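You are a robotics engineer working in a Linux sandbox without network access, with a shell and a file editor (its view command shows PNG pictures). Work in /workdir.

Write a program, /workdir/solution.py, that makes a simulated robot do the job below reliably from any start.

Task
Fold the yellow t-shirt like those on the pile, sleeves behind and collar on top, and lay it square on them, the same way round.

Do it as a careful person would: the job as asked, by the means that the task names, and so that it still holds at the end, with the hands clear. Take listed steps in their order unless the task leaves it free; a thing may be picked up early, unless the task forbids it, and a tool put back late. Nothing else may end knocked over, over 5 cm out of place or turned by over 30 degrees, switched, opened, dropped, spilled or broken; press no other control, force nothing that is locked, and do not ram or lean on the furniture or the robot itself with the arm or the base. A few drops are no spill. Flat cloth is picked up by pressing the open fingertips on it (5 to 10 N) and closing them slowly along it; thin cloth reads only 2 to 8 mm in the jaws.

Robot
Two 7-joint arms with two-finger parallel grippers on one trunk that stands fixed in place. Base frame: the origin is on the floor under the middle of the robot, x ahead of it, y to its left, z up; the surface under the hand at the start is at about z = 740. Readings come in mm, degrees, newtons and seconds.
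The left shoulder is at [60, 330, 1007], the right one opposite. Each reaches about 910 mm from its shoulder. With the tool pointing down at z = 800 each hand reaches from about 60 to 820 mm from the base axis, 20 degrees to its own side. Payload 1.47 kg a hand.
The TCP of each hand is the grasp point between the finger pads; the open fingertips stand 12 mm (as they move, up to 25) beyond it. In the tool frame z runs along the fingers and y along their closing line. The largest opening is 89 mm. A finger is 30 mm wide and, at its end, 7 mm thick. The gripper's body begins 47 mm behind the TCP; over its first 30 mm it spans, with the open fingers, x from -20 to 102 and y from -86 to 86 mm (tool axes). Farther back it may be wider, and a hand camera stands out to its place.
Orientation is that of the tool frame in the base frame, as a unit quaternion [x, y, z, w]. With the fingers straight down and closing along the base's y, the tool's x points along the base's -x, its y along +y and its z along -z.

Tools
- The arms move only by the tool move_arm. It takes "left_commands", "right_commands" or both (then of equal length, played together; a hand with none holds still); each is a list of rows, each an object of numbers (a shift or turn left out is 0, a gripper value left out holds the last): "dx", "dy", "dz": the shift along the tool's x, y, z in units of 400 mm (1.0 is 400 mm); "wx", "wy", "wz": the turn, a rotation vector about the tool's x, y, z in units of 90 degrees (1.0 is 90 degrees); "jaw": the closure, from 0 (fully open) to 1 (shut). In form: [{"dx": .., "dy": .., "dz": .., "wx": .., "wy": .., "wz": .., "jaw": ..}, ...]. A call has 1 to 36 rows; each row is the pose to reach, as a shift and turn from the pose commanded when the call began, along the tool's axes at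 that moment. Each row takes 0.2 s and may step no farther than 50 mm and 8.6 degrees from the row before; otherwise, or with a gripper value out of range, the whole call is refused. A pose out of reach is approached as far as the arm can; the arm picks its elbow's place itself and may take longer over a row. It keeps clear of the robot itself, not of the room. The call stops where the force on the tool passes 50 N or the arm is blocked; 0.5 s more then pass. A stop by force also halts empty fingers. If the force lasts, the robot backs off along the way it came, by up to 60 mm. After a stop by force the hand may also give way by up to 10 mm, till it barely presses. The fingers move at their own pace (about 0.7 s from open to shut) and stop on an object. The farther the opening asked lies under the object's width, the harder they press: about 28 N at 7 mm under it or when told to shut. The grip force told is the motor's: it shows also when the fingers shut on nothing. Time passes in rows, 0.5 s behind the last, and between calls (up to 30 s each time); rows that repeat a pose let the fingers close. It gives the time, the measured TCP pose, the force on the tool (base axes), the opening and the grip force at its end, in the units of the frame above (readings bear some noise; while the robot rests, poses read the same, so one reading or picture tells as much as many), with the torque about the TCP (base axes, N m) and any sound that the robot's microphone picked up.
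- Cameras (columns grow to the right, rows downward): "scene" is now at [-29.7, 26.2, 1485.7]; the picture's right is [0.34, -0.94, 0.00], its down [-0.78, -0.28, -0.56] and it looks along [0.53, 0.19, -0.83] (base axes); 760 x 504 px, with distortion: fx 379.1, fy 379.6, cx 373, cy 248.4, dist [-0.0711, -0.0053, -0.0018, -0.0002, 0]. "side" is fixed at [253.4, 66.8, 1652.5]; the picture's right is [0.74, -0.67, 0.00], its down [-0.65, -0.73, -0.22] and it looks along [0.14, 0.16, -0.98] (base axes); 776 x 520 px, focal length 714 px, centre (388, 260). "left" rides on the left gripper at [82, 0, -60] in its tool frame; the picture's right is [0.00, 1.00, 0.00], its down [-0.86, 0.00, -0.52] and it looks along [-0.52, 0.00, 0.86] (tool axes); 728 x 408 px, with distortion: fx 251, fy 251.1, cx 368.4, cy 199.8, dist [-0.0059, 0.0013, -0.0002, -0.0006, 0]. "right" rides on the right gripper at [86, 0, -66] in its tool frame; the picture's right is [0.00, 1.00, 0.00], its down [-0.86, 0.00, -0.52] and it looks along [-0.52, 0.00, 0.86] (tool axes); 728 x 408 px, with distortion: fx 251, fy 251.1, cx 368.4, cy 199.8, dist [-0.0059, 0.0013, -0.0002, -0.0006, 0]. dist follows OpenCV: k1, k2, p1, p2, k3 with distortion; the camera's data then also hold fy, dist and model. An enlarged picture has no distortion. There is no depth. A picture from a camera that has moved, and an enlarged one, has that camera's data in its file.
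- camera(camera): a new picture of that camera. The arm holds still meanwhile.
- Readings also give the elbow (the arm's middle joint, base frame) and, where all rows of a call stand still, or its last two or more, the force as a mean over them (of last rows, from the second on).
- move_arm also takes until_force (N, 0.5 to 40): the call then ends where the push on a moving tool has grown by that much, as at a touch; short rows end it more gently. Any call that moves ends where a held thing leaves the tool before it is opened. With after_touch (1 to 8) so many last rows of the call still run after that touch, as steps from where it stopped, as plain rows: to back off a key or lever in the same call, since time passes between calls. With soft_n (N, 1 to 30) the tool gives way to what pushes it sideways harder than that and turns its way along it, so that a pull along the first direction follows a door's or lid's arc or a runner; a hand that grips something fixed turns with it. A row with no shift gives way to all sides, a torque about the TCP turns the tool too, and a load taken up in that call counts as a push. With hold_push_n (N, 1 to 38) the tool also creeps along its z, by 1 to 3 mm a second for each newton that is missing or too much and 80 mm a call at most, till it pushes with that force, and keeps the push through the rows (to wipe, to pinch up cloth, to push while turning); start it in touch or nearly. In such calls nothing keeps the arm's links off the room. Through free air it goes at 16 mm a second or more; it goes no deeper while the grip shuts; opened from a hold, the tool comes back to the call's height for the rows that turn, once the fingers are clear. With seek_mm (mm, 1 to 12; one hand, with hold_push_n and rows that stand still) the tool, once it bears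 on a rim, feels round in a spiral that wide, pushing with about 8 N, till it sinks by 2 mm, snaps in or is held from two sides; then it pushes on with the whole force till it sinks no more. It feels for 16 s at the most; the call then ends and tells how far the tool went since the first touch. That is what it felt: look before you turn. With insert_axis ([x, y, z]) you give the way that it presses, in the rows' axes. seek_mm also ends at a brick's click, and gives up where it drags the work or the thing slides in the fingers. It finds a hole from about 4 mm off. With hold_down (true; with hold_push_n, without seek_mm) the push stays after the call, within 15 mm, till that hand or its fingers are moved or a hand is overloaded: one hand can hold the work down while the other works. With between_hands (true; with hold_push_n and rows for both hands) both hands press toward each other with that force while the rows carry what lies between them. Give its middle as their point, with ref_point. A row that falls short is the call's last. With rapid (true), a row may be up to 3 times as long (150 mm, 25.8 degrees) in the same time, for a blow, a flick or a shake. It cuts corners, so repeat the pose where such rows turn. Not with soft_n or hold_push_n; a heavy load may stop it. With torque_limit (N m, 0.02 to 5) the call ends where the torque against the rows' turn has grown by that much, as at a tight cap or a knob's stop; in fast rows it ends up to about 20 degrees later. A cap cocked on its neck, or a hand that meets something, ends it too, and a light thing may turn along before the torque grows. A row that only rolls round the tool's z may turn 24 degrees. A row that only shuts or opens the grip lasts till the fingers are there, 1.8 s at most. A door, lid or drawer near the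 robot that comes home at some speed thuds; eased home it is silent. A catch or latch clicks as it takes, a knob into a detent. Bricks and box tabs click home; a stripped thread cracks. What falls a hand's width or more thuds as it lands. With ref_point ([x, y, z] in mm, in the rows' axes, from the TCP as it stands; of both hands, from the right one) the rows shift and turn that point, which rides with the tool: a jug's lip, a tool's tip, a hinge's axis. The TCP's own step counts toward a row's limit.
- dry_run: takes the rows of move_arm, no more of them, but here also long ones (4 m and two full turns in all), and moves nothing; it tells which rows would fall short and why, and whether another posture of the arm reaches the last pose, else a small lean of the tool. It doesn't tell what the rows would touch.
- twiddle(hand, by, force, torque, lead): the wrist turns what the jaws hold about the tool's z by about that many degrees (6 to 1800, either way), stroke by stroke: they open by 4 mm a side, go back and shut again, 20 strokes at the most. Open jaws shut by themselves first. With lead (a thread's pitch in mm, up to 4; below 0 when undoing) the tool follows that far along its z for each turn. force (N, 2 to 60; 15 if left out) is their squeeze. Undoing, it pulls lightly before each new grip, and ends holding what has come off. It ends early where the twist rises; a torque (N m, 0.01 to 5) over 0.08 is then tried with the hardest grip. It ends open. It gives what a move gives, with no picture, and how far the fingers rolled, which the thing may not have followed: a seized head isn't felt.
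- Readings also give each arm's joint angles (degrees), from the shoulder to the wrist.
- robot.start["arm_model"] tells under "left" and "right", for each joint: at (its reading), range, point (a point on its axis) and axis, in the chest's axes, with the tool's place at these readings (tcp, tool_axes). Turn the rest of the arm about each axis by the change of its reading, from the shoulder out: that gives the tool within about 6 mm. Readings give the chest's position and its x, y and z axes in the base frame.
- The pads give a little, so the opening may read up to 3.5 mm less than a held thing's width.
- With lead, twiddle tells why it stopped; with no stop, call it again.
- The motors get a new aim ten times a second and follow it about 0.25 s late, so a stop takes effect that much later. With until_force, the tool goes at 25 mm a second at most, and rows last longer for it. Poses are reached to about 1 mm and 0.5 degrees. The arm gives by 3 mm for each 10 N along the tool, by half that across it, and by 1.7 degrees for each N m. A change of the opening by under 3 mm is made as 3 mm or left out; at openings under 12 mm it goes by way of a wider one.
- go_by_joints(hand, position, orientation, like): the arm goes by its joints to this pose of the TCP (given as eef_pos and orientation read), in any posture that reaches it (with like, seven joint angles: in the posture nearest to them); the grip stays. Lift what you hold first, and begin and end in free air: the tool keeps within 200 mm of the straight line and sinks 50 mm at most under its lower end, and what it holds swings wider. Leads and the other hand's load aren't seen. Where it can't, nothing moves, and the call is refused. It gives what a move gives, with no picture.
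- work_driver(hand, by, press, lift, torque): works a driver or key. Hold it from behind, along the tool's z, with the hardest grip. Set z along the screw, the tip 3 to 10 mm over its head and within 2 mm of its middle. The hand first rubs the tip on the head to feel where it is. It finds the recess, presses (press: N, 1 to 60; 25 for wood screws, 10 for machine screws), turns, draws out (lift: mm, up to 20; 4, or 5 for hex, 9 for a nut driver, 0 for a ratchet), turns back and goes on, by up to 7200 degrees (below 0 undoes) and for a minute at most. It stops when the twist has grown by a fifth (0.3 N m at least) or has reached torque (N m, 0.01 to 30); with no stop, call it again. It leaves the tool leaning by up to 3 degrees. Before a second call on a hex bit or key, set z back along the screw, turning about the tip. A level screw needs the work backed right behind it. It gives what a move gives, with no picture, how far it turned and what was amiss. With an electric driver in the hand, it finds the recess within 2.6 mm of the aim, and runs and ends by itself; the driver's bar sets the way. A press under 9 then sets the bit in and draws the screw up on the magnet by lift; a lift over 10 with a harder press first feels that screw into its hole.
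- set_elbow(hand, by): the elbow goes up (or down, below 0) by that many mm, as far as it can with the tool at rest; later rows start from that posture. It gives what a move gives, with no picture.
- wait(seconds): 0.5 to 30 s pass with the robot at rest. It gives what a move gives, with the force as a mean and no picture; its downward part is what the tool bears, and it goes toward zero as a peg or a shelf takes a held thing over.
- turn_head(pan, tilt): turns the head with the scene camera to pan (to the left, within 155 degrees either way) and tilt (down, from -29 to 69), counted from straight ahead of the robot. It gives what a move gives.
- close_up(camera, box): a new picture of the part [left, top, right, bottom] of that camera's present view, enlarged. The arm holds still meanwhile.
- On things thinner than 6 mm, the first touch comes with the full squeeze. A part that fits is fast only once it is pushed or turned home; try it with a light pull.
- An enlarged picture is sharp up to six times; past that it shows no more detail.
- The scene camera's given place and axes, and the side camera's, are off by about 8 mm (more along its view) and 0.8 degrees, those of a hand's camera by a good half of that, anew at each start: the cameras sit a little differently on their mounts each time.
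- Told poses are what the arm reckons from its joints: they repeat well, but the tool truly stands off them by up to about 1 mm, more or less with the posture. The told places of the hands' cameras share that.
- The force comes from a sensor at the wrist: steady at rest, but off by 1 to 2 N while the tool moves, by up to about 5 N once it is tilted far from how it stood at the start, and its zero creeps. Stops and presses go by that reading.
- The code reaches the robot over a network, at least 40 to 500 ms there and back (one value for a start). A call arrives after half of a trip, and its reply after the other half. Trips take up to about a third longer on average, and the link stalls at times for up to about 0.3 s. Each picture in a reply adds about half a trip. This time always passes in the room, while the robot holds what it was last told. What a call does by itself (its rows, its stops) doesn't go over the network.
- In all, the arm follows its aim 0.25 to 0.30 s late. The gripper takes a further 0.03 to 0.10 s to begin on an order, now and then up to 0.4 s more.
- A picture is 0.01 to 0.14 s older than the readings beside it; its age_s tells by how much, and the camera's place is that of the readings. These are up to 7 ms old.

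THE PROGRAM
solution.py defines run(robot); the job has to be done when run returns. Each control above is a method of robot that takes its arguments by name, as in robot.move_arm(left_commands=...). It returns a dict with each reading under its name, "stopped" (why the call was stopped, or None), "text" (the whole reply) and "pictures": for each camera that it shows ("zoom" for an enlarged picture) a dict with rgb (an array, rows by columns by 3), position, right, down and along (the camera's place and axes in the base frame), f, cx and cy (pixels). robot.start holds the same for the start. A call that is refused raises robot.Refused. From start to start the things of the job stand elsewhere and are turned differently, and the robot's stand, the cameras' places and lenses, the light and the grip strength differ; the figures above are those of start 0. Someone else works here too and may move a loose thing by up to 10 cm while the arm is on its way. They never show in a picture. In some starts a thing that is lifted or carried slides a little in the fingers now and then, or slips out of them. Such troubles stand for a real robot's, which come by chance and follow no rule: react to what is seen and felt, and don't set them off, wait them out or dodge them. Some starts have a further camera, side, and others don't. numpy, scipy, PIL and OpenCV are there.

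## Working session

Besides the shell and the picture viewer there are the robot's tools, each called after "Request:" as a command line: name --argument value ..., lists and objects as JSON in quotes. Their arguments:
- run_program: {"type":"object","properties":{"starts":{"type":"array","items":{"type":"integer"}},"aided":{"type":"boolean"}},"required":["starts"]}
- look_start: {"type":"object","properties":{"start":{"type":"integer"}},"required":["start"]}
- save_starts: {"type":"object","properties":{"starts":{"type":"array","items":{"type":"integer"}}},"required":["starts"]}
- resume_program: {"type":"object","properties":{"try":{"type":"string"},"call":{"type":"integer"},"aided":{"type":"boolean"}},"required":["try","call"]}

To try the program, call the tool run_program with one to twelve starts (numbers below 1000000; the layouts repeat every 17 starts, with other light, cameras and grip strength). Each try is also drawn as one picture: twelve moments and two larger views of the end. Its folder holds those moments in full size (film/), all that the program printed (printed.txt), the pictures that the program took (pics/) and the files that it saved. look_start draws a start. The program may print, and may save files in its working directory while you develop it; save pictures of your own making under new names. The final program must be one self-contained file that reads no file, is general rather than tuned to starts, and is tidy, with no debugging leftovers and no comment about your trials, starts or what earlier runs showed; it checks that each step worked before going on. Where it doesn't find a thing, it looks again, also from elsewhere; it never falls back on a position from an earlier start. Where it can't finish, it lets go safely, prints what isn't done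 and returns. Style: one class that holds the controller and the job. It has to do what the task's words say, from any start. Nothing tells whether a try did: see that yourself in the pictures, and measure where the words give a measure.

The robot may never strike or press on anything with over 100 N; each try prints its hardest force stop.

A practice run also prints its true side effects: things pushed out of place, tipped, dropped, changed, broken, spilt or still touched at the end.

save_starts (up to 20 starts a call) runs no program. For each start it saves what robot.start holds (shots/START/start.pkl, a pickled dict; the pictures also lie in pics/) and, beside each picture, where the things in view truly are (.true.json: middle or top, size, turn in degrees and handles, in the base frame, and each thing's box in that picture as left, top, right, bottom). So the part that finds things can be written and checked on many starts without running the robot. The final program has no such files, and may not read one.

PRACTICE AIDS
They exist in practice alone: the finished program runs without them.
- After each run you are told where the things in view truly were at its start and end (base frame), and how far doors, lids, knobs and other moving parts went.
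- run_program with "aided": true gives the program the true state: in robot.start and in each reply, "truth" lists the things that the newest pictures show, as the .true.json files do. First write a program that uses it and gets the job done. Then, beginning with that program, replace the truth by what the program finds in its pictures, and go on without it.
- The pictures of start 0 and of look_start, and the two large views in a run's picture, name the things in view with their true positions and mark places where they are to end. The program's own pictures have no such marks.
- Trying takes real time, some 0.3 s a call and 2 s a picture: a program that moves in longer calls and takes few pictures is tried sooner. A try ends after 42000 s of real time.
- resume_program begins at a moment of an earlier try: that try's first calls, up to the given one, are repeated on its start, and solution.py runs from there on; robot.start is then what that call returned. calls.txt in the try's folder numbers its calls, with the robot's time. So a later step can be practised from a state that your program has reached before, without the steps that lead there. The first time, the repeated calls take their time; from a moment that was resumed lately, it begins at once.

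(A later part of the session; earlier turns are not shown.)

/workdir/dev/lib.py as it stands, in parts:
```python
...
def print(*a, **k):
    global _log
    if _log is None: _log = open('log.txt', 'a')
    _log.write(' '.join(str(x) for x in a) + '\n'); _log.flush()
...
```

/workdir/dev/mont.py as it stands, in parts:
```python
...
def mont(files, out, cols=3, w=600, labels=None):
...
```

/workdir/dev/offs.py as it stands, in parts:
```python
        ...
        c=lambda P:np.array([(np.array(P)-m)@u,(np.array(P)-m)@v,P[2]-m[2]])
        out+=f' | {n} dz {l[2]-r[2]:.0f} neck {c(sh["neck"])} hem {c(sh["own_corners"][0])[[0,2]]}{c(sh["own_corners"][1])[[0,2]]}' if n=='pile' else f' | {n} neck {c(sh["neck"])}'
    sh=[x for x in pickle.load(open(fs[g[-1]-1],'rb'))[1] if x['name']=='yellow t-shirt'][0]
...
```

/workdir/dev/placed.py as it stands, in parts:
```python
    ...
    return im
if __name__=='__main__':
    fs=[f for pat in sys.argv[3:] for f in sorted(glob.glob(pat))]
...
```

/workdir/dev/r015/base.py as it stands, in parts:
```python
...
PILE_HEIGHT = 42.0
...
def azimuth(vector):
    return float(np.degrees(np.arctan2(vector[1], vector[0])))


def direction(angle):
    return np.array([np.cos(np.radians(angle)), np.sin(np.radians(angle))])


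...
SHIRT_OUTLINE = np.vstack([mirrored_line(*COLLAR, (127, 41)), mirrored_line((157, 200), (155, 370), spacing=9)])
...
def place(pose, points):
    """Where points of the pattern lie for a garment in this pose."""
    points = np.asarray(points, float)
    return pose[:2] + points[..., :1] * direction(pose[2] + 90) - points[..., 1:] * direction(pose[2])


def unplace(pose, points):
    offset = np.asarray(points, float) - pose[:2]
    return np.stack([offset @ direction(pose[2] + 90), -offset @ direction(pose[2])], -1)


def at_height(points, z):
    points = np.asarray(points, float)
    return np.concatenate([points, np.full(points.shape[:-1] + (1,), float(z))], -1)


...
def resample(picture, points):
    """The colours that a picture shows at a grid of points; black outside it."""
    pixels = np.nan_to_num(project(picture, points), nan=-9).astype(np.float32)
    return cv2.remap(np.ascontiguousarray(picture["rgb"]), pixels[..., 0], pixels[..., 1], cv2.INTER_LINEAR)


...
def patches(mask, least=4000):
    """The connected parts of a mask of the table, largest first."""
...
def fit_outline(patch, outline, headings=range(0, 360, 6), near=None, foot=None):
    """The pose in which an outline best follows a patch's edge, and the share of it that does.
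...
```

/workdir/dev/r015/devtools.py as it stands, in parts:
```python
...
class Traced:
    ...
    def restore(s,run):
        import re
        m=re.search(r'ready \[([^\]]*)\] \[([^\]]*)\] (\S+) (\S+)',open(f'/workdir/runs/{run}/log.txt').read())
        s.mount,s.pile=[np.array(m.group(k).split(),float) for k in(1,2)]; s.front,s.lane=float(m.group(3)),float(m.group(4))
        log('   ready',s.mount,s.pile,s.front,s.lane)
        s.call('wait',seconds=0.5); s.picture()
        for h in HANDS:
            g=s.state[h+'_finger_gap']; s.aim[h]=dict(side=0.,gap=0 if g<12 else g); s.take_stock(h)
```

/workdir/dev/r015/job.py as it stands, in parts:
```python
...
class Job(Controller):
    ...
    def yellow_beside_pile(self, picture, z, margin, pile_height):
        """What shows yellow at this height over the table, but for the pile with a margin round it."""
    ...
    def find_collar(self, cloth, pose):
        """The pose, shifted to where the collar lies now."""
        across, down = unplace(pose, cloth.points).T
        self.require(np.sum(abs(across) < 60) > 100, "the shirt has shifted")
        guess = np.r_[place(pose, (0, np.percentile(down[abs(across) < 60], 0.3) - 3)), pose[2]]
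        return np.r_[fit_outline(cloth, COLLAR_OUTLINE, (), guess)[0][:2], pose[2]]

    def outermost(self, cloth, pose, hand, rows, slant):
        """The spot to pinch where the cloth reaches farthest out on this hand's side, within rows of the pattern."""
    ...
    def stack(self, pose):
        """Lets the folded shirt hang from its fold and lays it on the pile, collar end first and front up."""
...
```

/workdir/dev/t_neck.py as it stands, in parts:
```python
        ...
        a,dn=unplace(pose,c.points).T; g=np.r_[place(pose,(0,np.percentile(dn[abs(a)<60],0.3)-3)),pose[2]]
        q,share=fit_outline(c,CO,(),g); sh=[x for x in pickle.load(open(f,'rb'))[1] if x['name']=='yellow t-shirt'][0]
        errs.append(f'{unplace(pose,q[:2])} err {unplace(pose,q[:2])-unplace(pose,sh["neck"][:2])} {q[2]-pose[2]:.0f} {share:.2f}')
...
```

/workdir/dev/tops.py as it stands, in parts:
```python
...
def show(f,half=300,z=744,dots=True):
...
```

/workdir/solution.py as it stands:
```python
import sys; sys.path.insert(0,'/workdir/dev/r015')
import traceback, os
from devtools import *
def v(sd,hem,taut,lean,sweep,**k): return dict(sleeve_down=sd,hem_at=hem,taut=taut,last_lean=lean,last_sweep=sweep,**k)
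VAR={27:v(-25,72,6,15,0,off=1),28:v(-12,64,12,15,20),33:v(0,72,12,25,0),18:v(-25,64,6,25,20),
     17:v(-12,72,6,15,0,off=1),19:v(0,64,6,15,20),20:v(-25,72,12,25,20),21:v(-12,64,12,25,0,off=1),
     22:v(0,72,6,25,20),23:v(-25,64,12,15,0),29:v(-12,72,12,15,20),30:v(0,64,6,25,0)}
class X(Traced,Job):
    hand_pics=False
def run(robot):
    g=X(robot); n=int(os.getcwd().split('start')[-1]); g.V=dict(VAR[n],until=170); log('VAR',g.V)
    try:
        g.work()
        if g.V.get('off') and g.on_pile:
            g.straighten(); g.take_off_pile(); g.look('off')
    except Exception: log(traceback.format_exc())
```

View /workdir/dev/view/m.png

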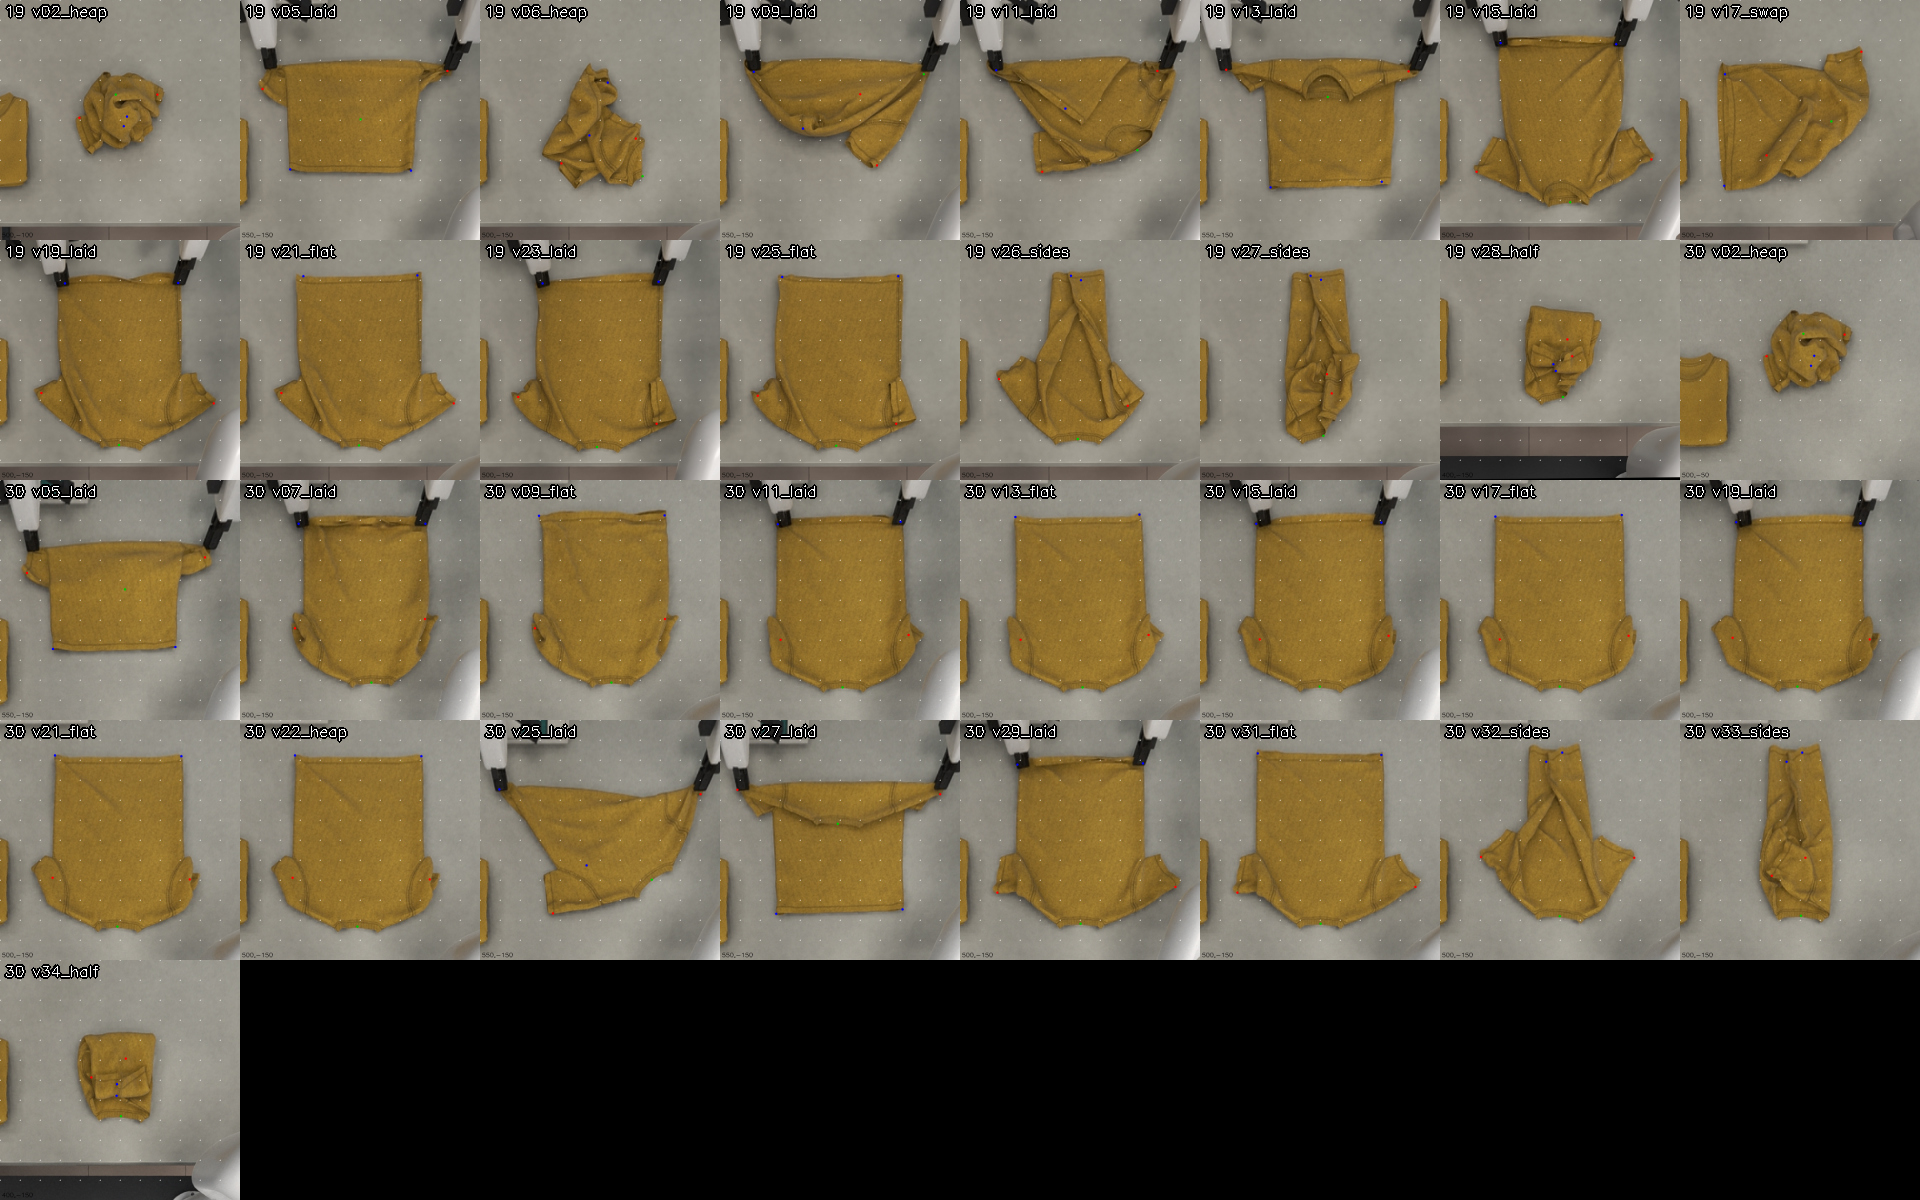

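```bash
cd /workdir; sed -n 255,299p dev/r012/job.py; cat runs/012_start0/solution.py | head -30; python3 - <<'E'
import sys,glob; sys.path.insert(0,'/workdir/dev')
import tops; from mont import mont
ims=[];ls=[]
for d in sorted(glob.glob('runs/014_*')+glob.glob('runs/012_*')):
    for f in sorted(glob.glob(d+'/v*flat.pkl')):
        ims.append(tops.show(f,290,746)); ls.append(f.split('/')[1][1:3]+' '+f.split('start')[-1][:-9])
mont(ims,'dev/view/m.png',8,240,ls)
E
```

```text
        return None

    # ---- folding ----

    def fold_in(self, hand, cloth, pose, rows, slant, z, name):
        """Pinches what lies farthest out on a hand's side within these rows of the pattern, and folds it in."""
        across, down = unplace(pose, cloth.points).T
        sign = -SIDE[hand]
        outward = pose[2] + sign * (90 + slant)
        points = cloth.points[(down > rows[0]) & (down < rows[1])]
        reach = points @ direction(outward)
        edge = edge_of(points, points[reach > reach.max() - 14].mean(0), outward)
        inward = -sign * direction(pose[2] + 90)
        if not self.pinch({hand: (edge - 5 * direction(outward), outward, 0)}):
            self.go(*self.letting_go([hand]))
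            return False
        beyond = sign * unplace(pose, self.aim[hand]["xy"])[0] - self.V.get("anchor", 8) - FOLD_ACROSS
        self.trace("fold", name, round(beyond))
        held = self.turn_over({hand: self.aim[hand]["xy"] + inward * (2 * beyond + self.V.get("anchor", 8) - 4)}, z, -25 * inward)
        self.go(*self.letting_go([hand], sweep=inward * self.V.get("sweep", 30)))
        return held

    def fold_sides(self, pose):
        if self.V.get("hem_first"):
            for hand in HANDS:
                sign = -SIDE[hand]
                inward = -sign * direction(pose[2] + 90)
                beyond = sign * unplace(pose, self.aim[hand]["xy"])[0] - FOLD_ACROSS
                self.turn_over({hand: self.aim[hand]["xy"] + inward * (2 * beyond - 4) + 6 * direction(pose[2])}, 10)
                self.park(*self.letting_go([hand], sweep=inward * 20), hands=[hand])
        else:
            self.park(*self.letting_go(HANDS, sweep=-direction(pose[2]) * self.V.get("sweep", 30)))
        cloth = self.look("flat")
        if not self.V.get("hem_first"):
            pose = fit_outline(cloth, SHIRT_OUTLINE, [], near=pose)[0]
        for hand, z in zip(HANDS, (11, 16)):
            self.fold_in(hand, cloth, pose, (40, 205), 25, z, "sleeve")
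            if not self.V.get("hem_first"):
                across, down = unplace(pose, cloth.points).T
                end = np.percentile(down[-SIDE[hand] * across > 110], 99.5)
                self.fold_in(hand, cloth, pose, (end - 42, end - 4), 0, 10, "hem")
            self.park(hands=[hand])
            cloth = self.look("side_" + hand)
        return cloth, pose

import sys; sys.path.insert(0,'/workdir/dev/r012')
import traceback
from devtools import *
OUT={'sides':{'left':90,'right':-90},'splay':0}
VAR={7:{},0:{},10:dict(OUT),1:{'carry':'collar'},2:{'carry':'upright'},4:{'hem_first':1},8:{'carry':'upright','hem_first':1},13:{'carry':'collar','hem_first':1},14:dict(OUT,last_sweep=20),11:{'carry':'upright'},6:{'gap':30},3:{'gap':50}}
class X(Traced,Job): pass
def run(robot):
    g=X(robot); g.V=dict(VAR[int(os.getcwd().split('start')[-1])],turns=8)
    try: g.work()
    except Exception: log(traceback.format_exc())
```

View /workdir/dev/view/m.png

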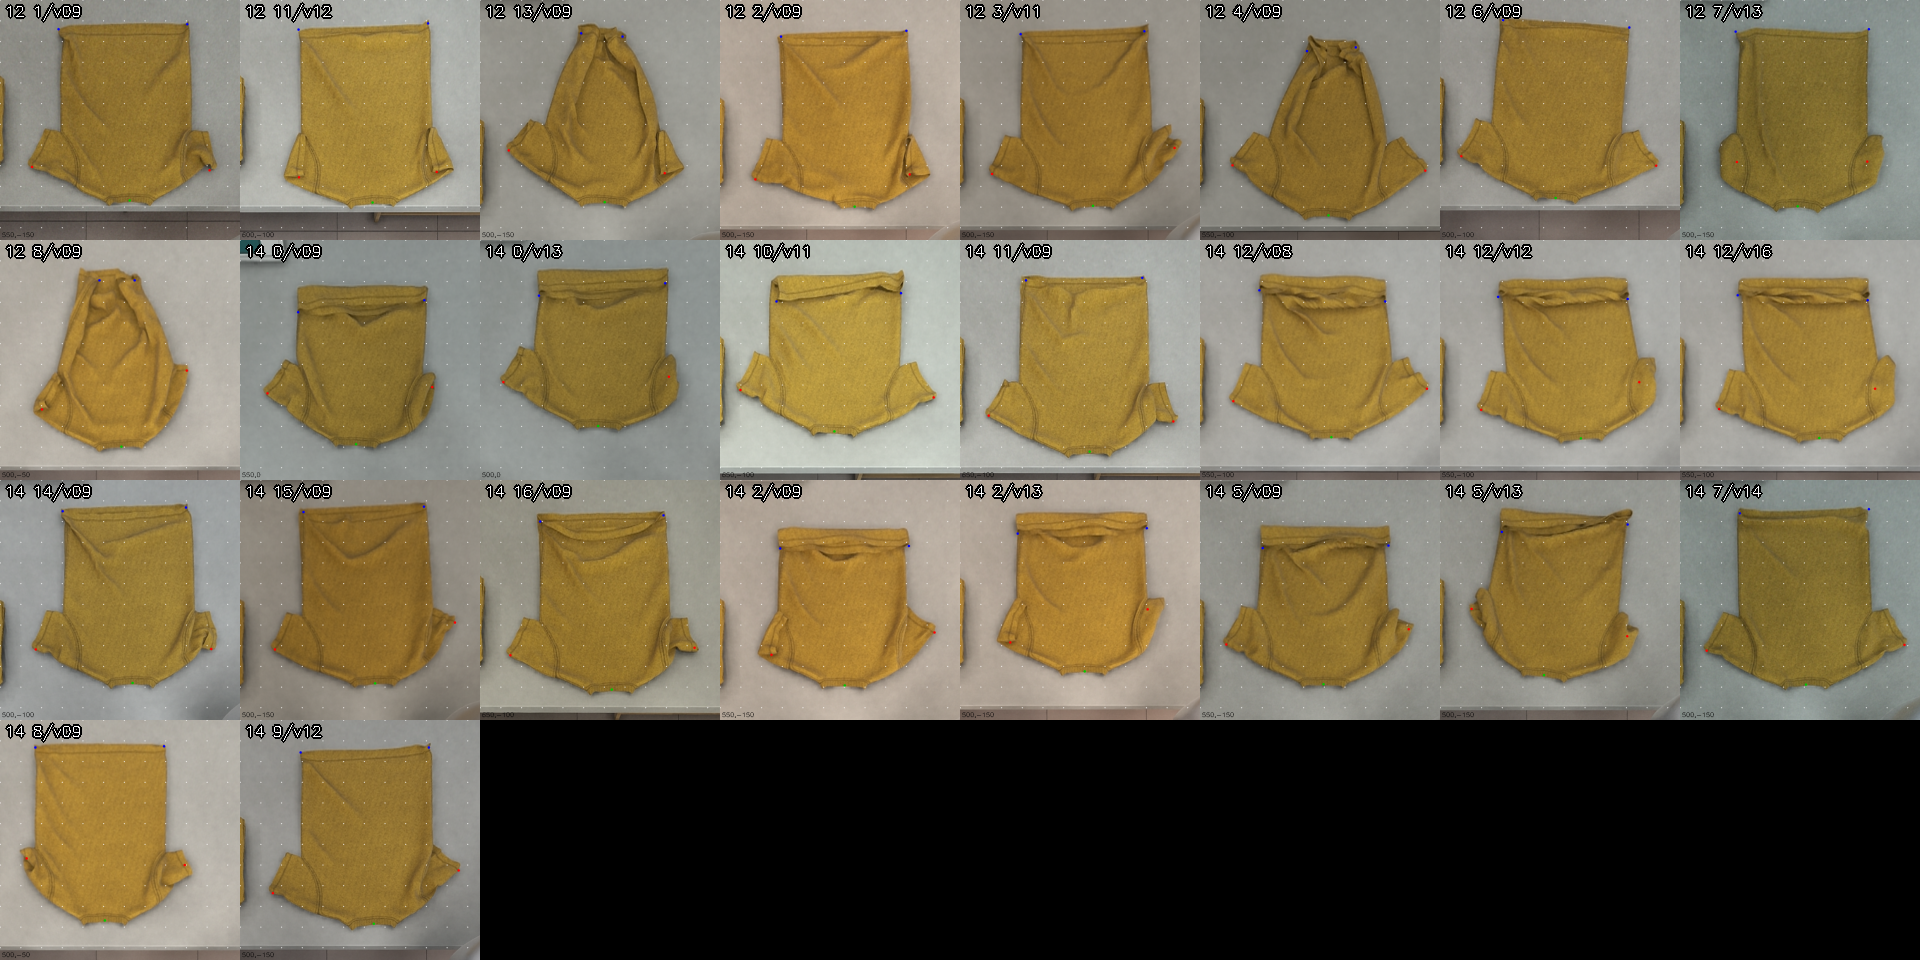

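```bash
cd /workdir; python3 - <<'E'
import sys,glob; sys.path.insert(0,'/workdir/dev')
import tops; from mont import mont
ims=[];ls=[]
for n in (1,11,2,3,6,7):
    d=f'runs/012_start{n}'
    for f in sorted(glob.glob(d+'/v*.pkl')):
        if f.split('/')[-1][4:-4] in('flat','side_left','side_right','half'):
            ims.append(tops.show(f,270,746)); ls.append(f.split('start')[-1][:-4])
mont(ims,'dev/view/m.png',8,250,ls)
E
```

```text
(no output)
```

View /workdir/dev/view/m.png

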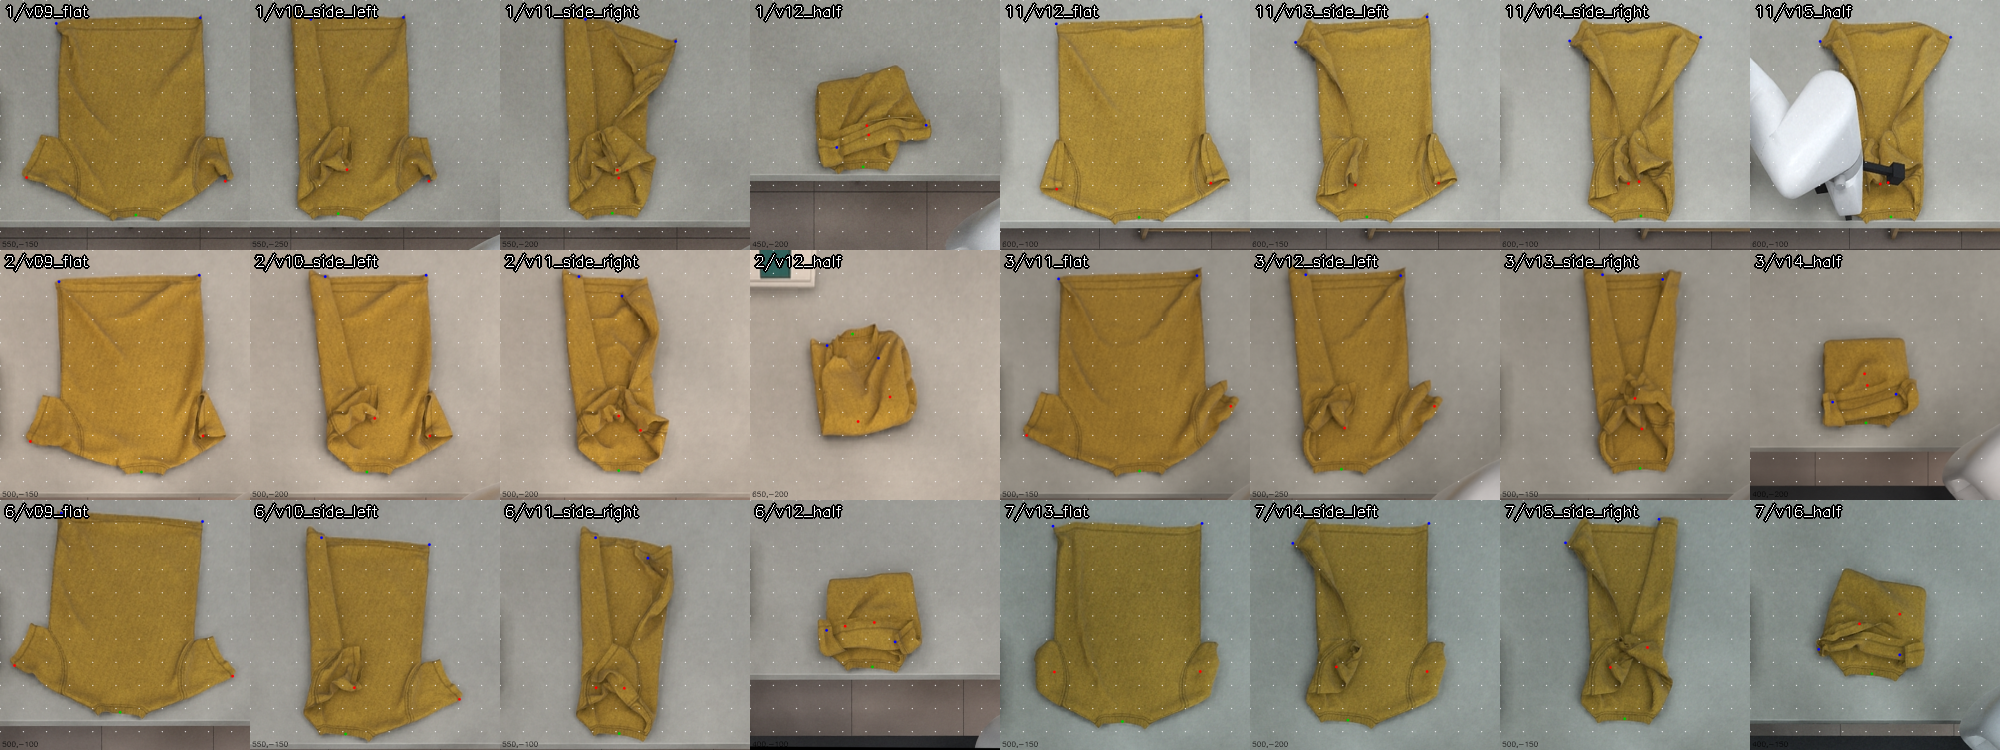

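```bash
cd /workdir; cat > dev/t_sleeve.py <<'E'
import sys,glob,pickle,re; sys.path.insert(0,'/workdir/dev')
from job import *; from mont import mont
np.set_printoptions(precision=0,suppress=True,linewidth=200)
class R: start={}
def job_for(d):
    g=Job(R); m=re.search(r'ready \[([^\]]*)\] \[([^\]]*)\] (\S+) (\S+)',open(d+'/log.txt').read())
    g.mount,g.pile=[np.array(m.group(k).split(),float) for k in(1,2)]; g.front,g.lane=float(m.group(3)),float(m.group(4)); return g
def load(g,f,z=4):
    p,t,st=pickle.load(open(f,'rb')); return p,patches(g.yellow_beside_pile(p,z,13,PILE_HEIGHT))[0],([x for x in (t or []) if x['name']=='yellow t-shirt'] or [None])[0]
def draw(p,pose,z=745,w=270,d0=-30,d1=300):
    grid=np.stack(np.meshgrid(np.arange(-w,w,1.),np.arange(d0,d1,1.)),-1)
    return resample(p,at_height(place(pose,grid),z))[:,:,::-1].copy()
def dot(im,P,c,w=270,d0=-30): cv2.circle(im,(int(P[0]+w),int(P[1]-d0)),4,c,-1)
if __name__=='__main__':
  ims=[];ls=[]
  for d in sorted(glob.glob('runs/015_*'))+[f'runs/014_start{n}' for n in (8,9,14,15,16,11)]:
    fs=sorted(glob.glob(d+'/v*.pkl')); i=[k for k,f in enumerate(fs) if 'flat' in f][-1]; g=job_for(d)
    p0,c0,t0=load(g,fs[i]); p1,c1,t1=load(g,fs[i+1],6); pose=fit_outline(c0,SHIRT_OUTLINE,range(150,223,6))[0]; now=g.find_collar(c1,pose)
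    a=unplace(pose,np.array(t0['own_corners'])[2:,:2]); b=unplace(now,np.array(t1['own_corners'])[2:,:2]); out=d[-7:]
    im0,im1=draw(p0,pose),draw(p1,now)
    for A,B in sorted(zip(a,b),key=lambda x:x[0][0]):
        s=np.sign(A[0]); N=np.array([54,8]); A_,B_=A*[s,1]-N,B*[s,1]-N
        out+=f' | tip {A} {B} turn {azimuth(B_)-azimuth(A_):.0f} dr {np.linalg.norm(B_)-np.linalg.norm(A_):.0f}'
        hand='left' if s<0 else 'right'
        F=unplace(pose,g.outermost(c0,pose,hand,(40,225),-15)[0]); P=unplace(now,g.outermost(c1,now,hand,(40,225),3)[0]); Q=P*[s,1]-N
        U=(N+np.linalg.norm(Q)*direction(azimuth(Q)-15))*[s,1]
        dot(im0,F,(255,0,0)); dot(im0,U,(0,0,255)); dot(im1,P,(0,0,255)); out+=f' U-F {(U-F)*[s,1]}'
    print(out); ims+= [np.vstack([im0,im1[:220]])[:540]]; ls.append(d[-7:])
  mont(ims,'dev/view/m.png',6,330,ls)
E
python3 dev/t_sleeve.py
```

```text
start17 | tip [-132.  106.] [-126.  125.] turn 7 dr 11 U-F [22.  6.] | tip [237. 100.] [187. 161.] turn 22 dr -2 U-F [-20.  17.]
start18 | tip [-238.  106.] [-205.  170.] turn 19 dr 13 U-F [ 1. 17.] | tip [173.  79.] [137. 117.] turn 22 dr -2 U-F [-14.  14.]
start19 | tip [-199.  131.] [-203.  161.] turn 6 dr 24 U-F [35.  4.] | tip [149.  70.] [121. 103.] turn 22 dr 3 U-F [-10.  16.]
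start20 | tip [-155.   76.] [-140.  108.] turn 15 dr 11 U-F [8. 7.] | tip [235. 101.] [207. 153.] turn 16 dr 7 U-F [1. 4.]
start21 | tip [-234.  107.] [-196.  178.] turn 22 dr 16 U-F [-1. 27.] | tip [241. 103.] [199. 165.] turn 20 dr 4 U-F [-9. 17.]
start22 | tip [-228.   96.] [-215.  152.] turn 15 dr 22 U-F [18. 10.] | tip [235. 103.] [197. 158.] turn 19 dr 3 U-F [-8.  9.]
start23 | tip [-225.   97.] [-214.  159.] turn 16 dr 28 U-F [22. 18.] | tip [208.  97.] [189. 166.] turn 19 dr 29 U-F [15. 19.]
start27 | tip [-236.  100.] [-218.  150.] turn 14 dr 13 U-F [12. -1.] | tip [223.  92.] [202. 162.] turn 20 dr 25 U-F [ 4. 19.]
start28 | tip [-236.   98.] [-217.  155.] turn 16 dr 16 U-F [12.  9.] | tip [238.  96.] [196. 160.] turn 22 dr 4 U-F [-14.  19.]
start29 | tip [-242.  106.] [-214.  162.] turn 16 dr 10 U-F [5. 8.] | tip [237. 122.] [188. 172.] turn 19 dr -4 U-F [-13.   9.]
start30 | tip [-212.   97.] [-190.  168.] turn 20 dr 28 U-F [ 8. 27.] | tip [233. 100.] [193. 157.] turn 20 dr 2 U-F [-17.   9.]
start33 | tip [-232.   98.] [-214.  153.] turn 15 dr 17 U-F [13.  6.] | tip [235. 103.] [199. 157.] turn 18 dr 4 U-F [-5. 10.]
_start8 | tip [-181.  165.] [-182.  182.] turn 3 dr 14 U-F [ 38. -13.] | tip [200. 142.] [195. 158.] turn 4 dr 8 U-F [10. -7.]
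_start9 | tip [-233.   92.] [-238.   96.] turn 0 dr 6 U-F [ 27. -43.] | tip [217. 133.] [196. 167.] turn 11 dr 7 U-F [12. -9.]
start14 | tip [-226.   93.] [-218.  144.] turn 14 dr 21 U-F [20.  3.] | tip [198.  92.] [195. 124.] turn 9 dr 16 U-F [ 14. -17.]
start15 | tip [-231.  103.] [-212.  160.] turn 16 dr 18 U-F [13. 11.] | tip [207. 143.] [206. 148.] turn 1 dr 3 U-F [ 33. -33.]
start16 | tip [-234.  101.] [-204.  161.] turn 18 dr 11 U-F [-63.  -9.] | tip [211. 103.] [211. 141.] turn 9 dr 22 U-F [20. -1.]
start11 | tip [-233.  102.] [-206.  161.] turn 18 dr 13 U-F [-68.  -6.] | tip [212.  82.] [206. 146.] turn 17 dr 30 U-F [13. 12.]
```

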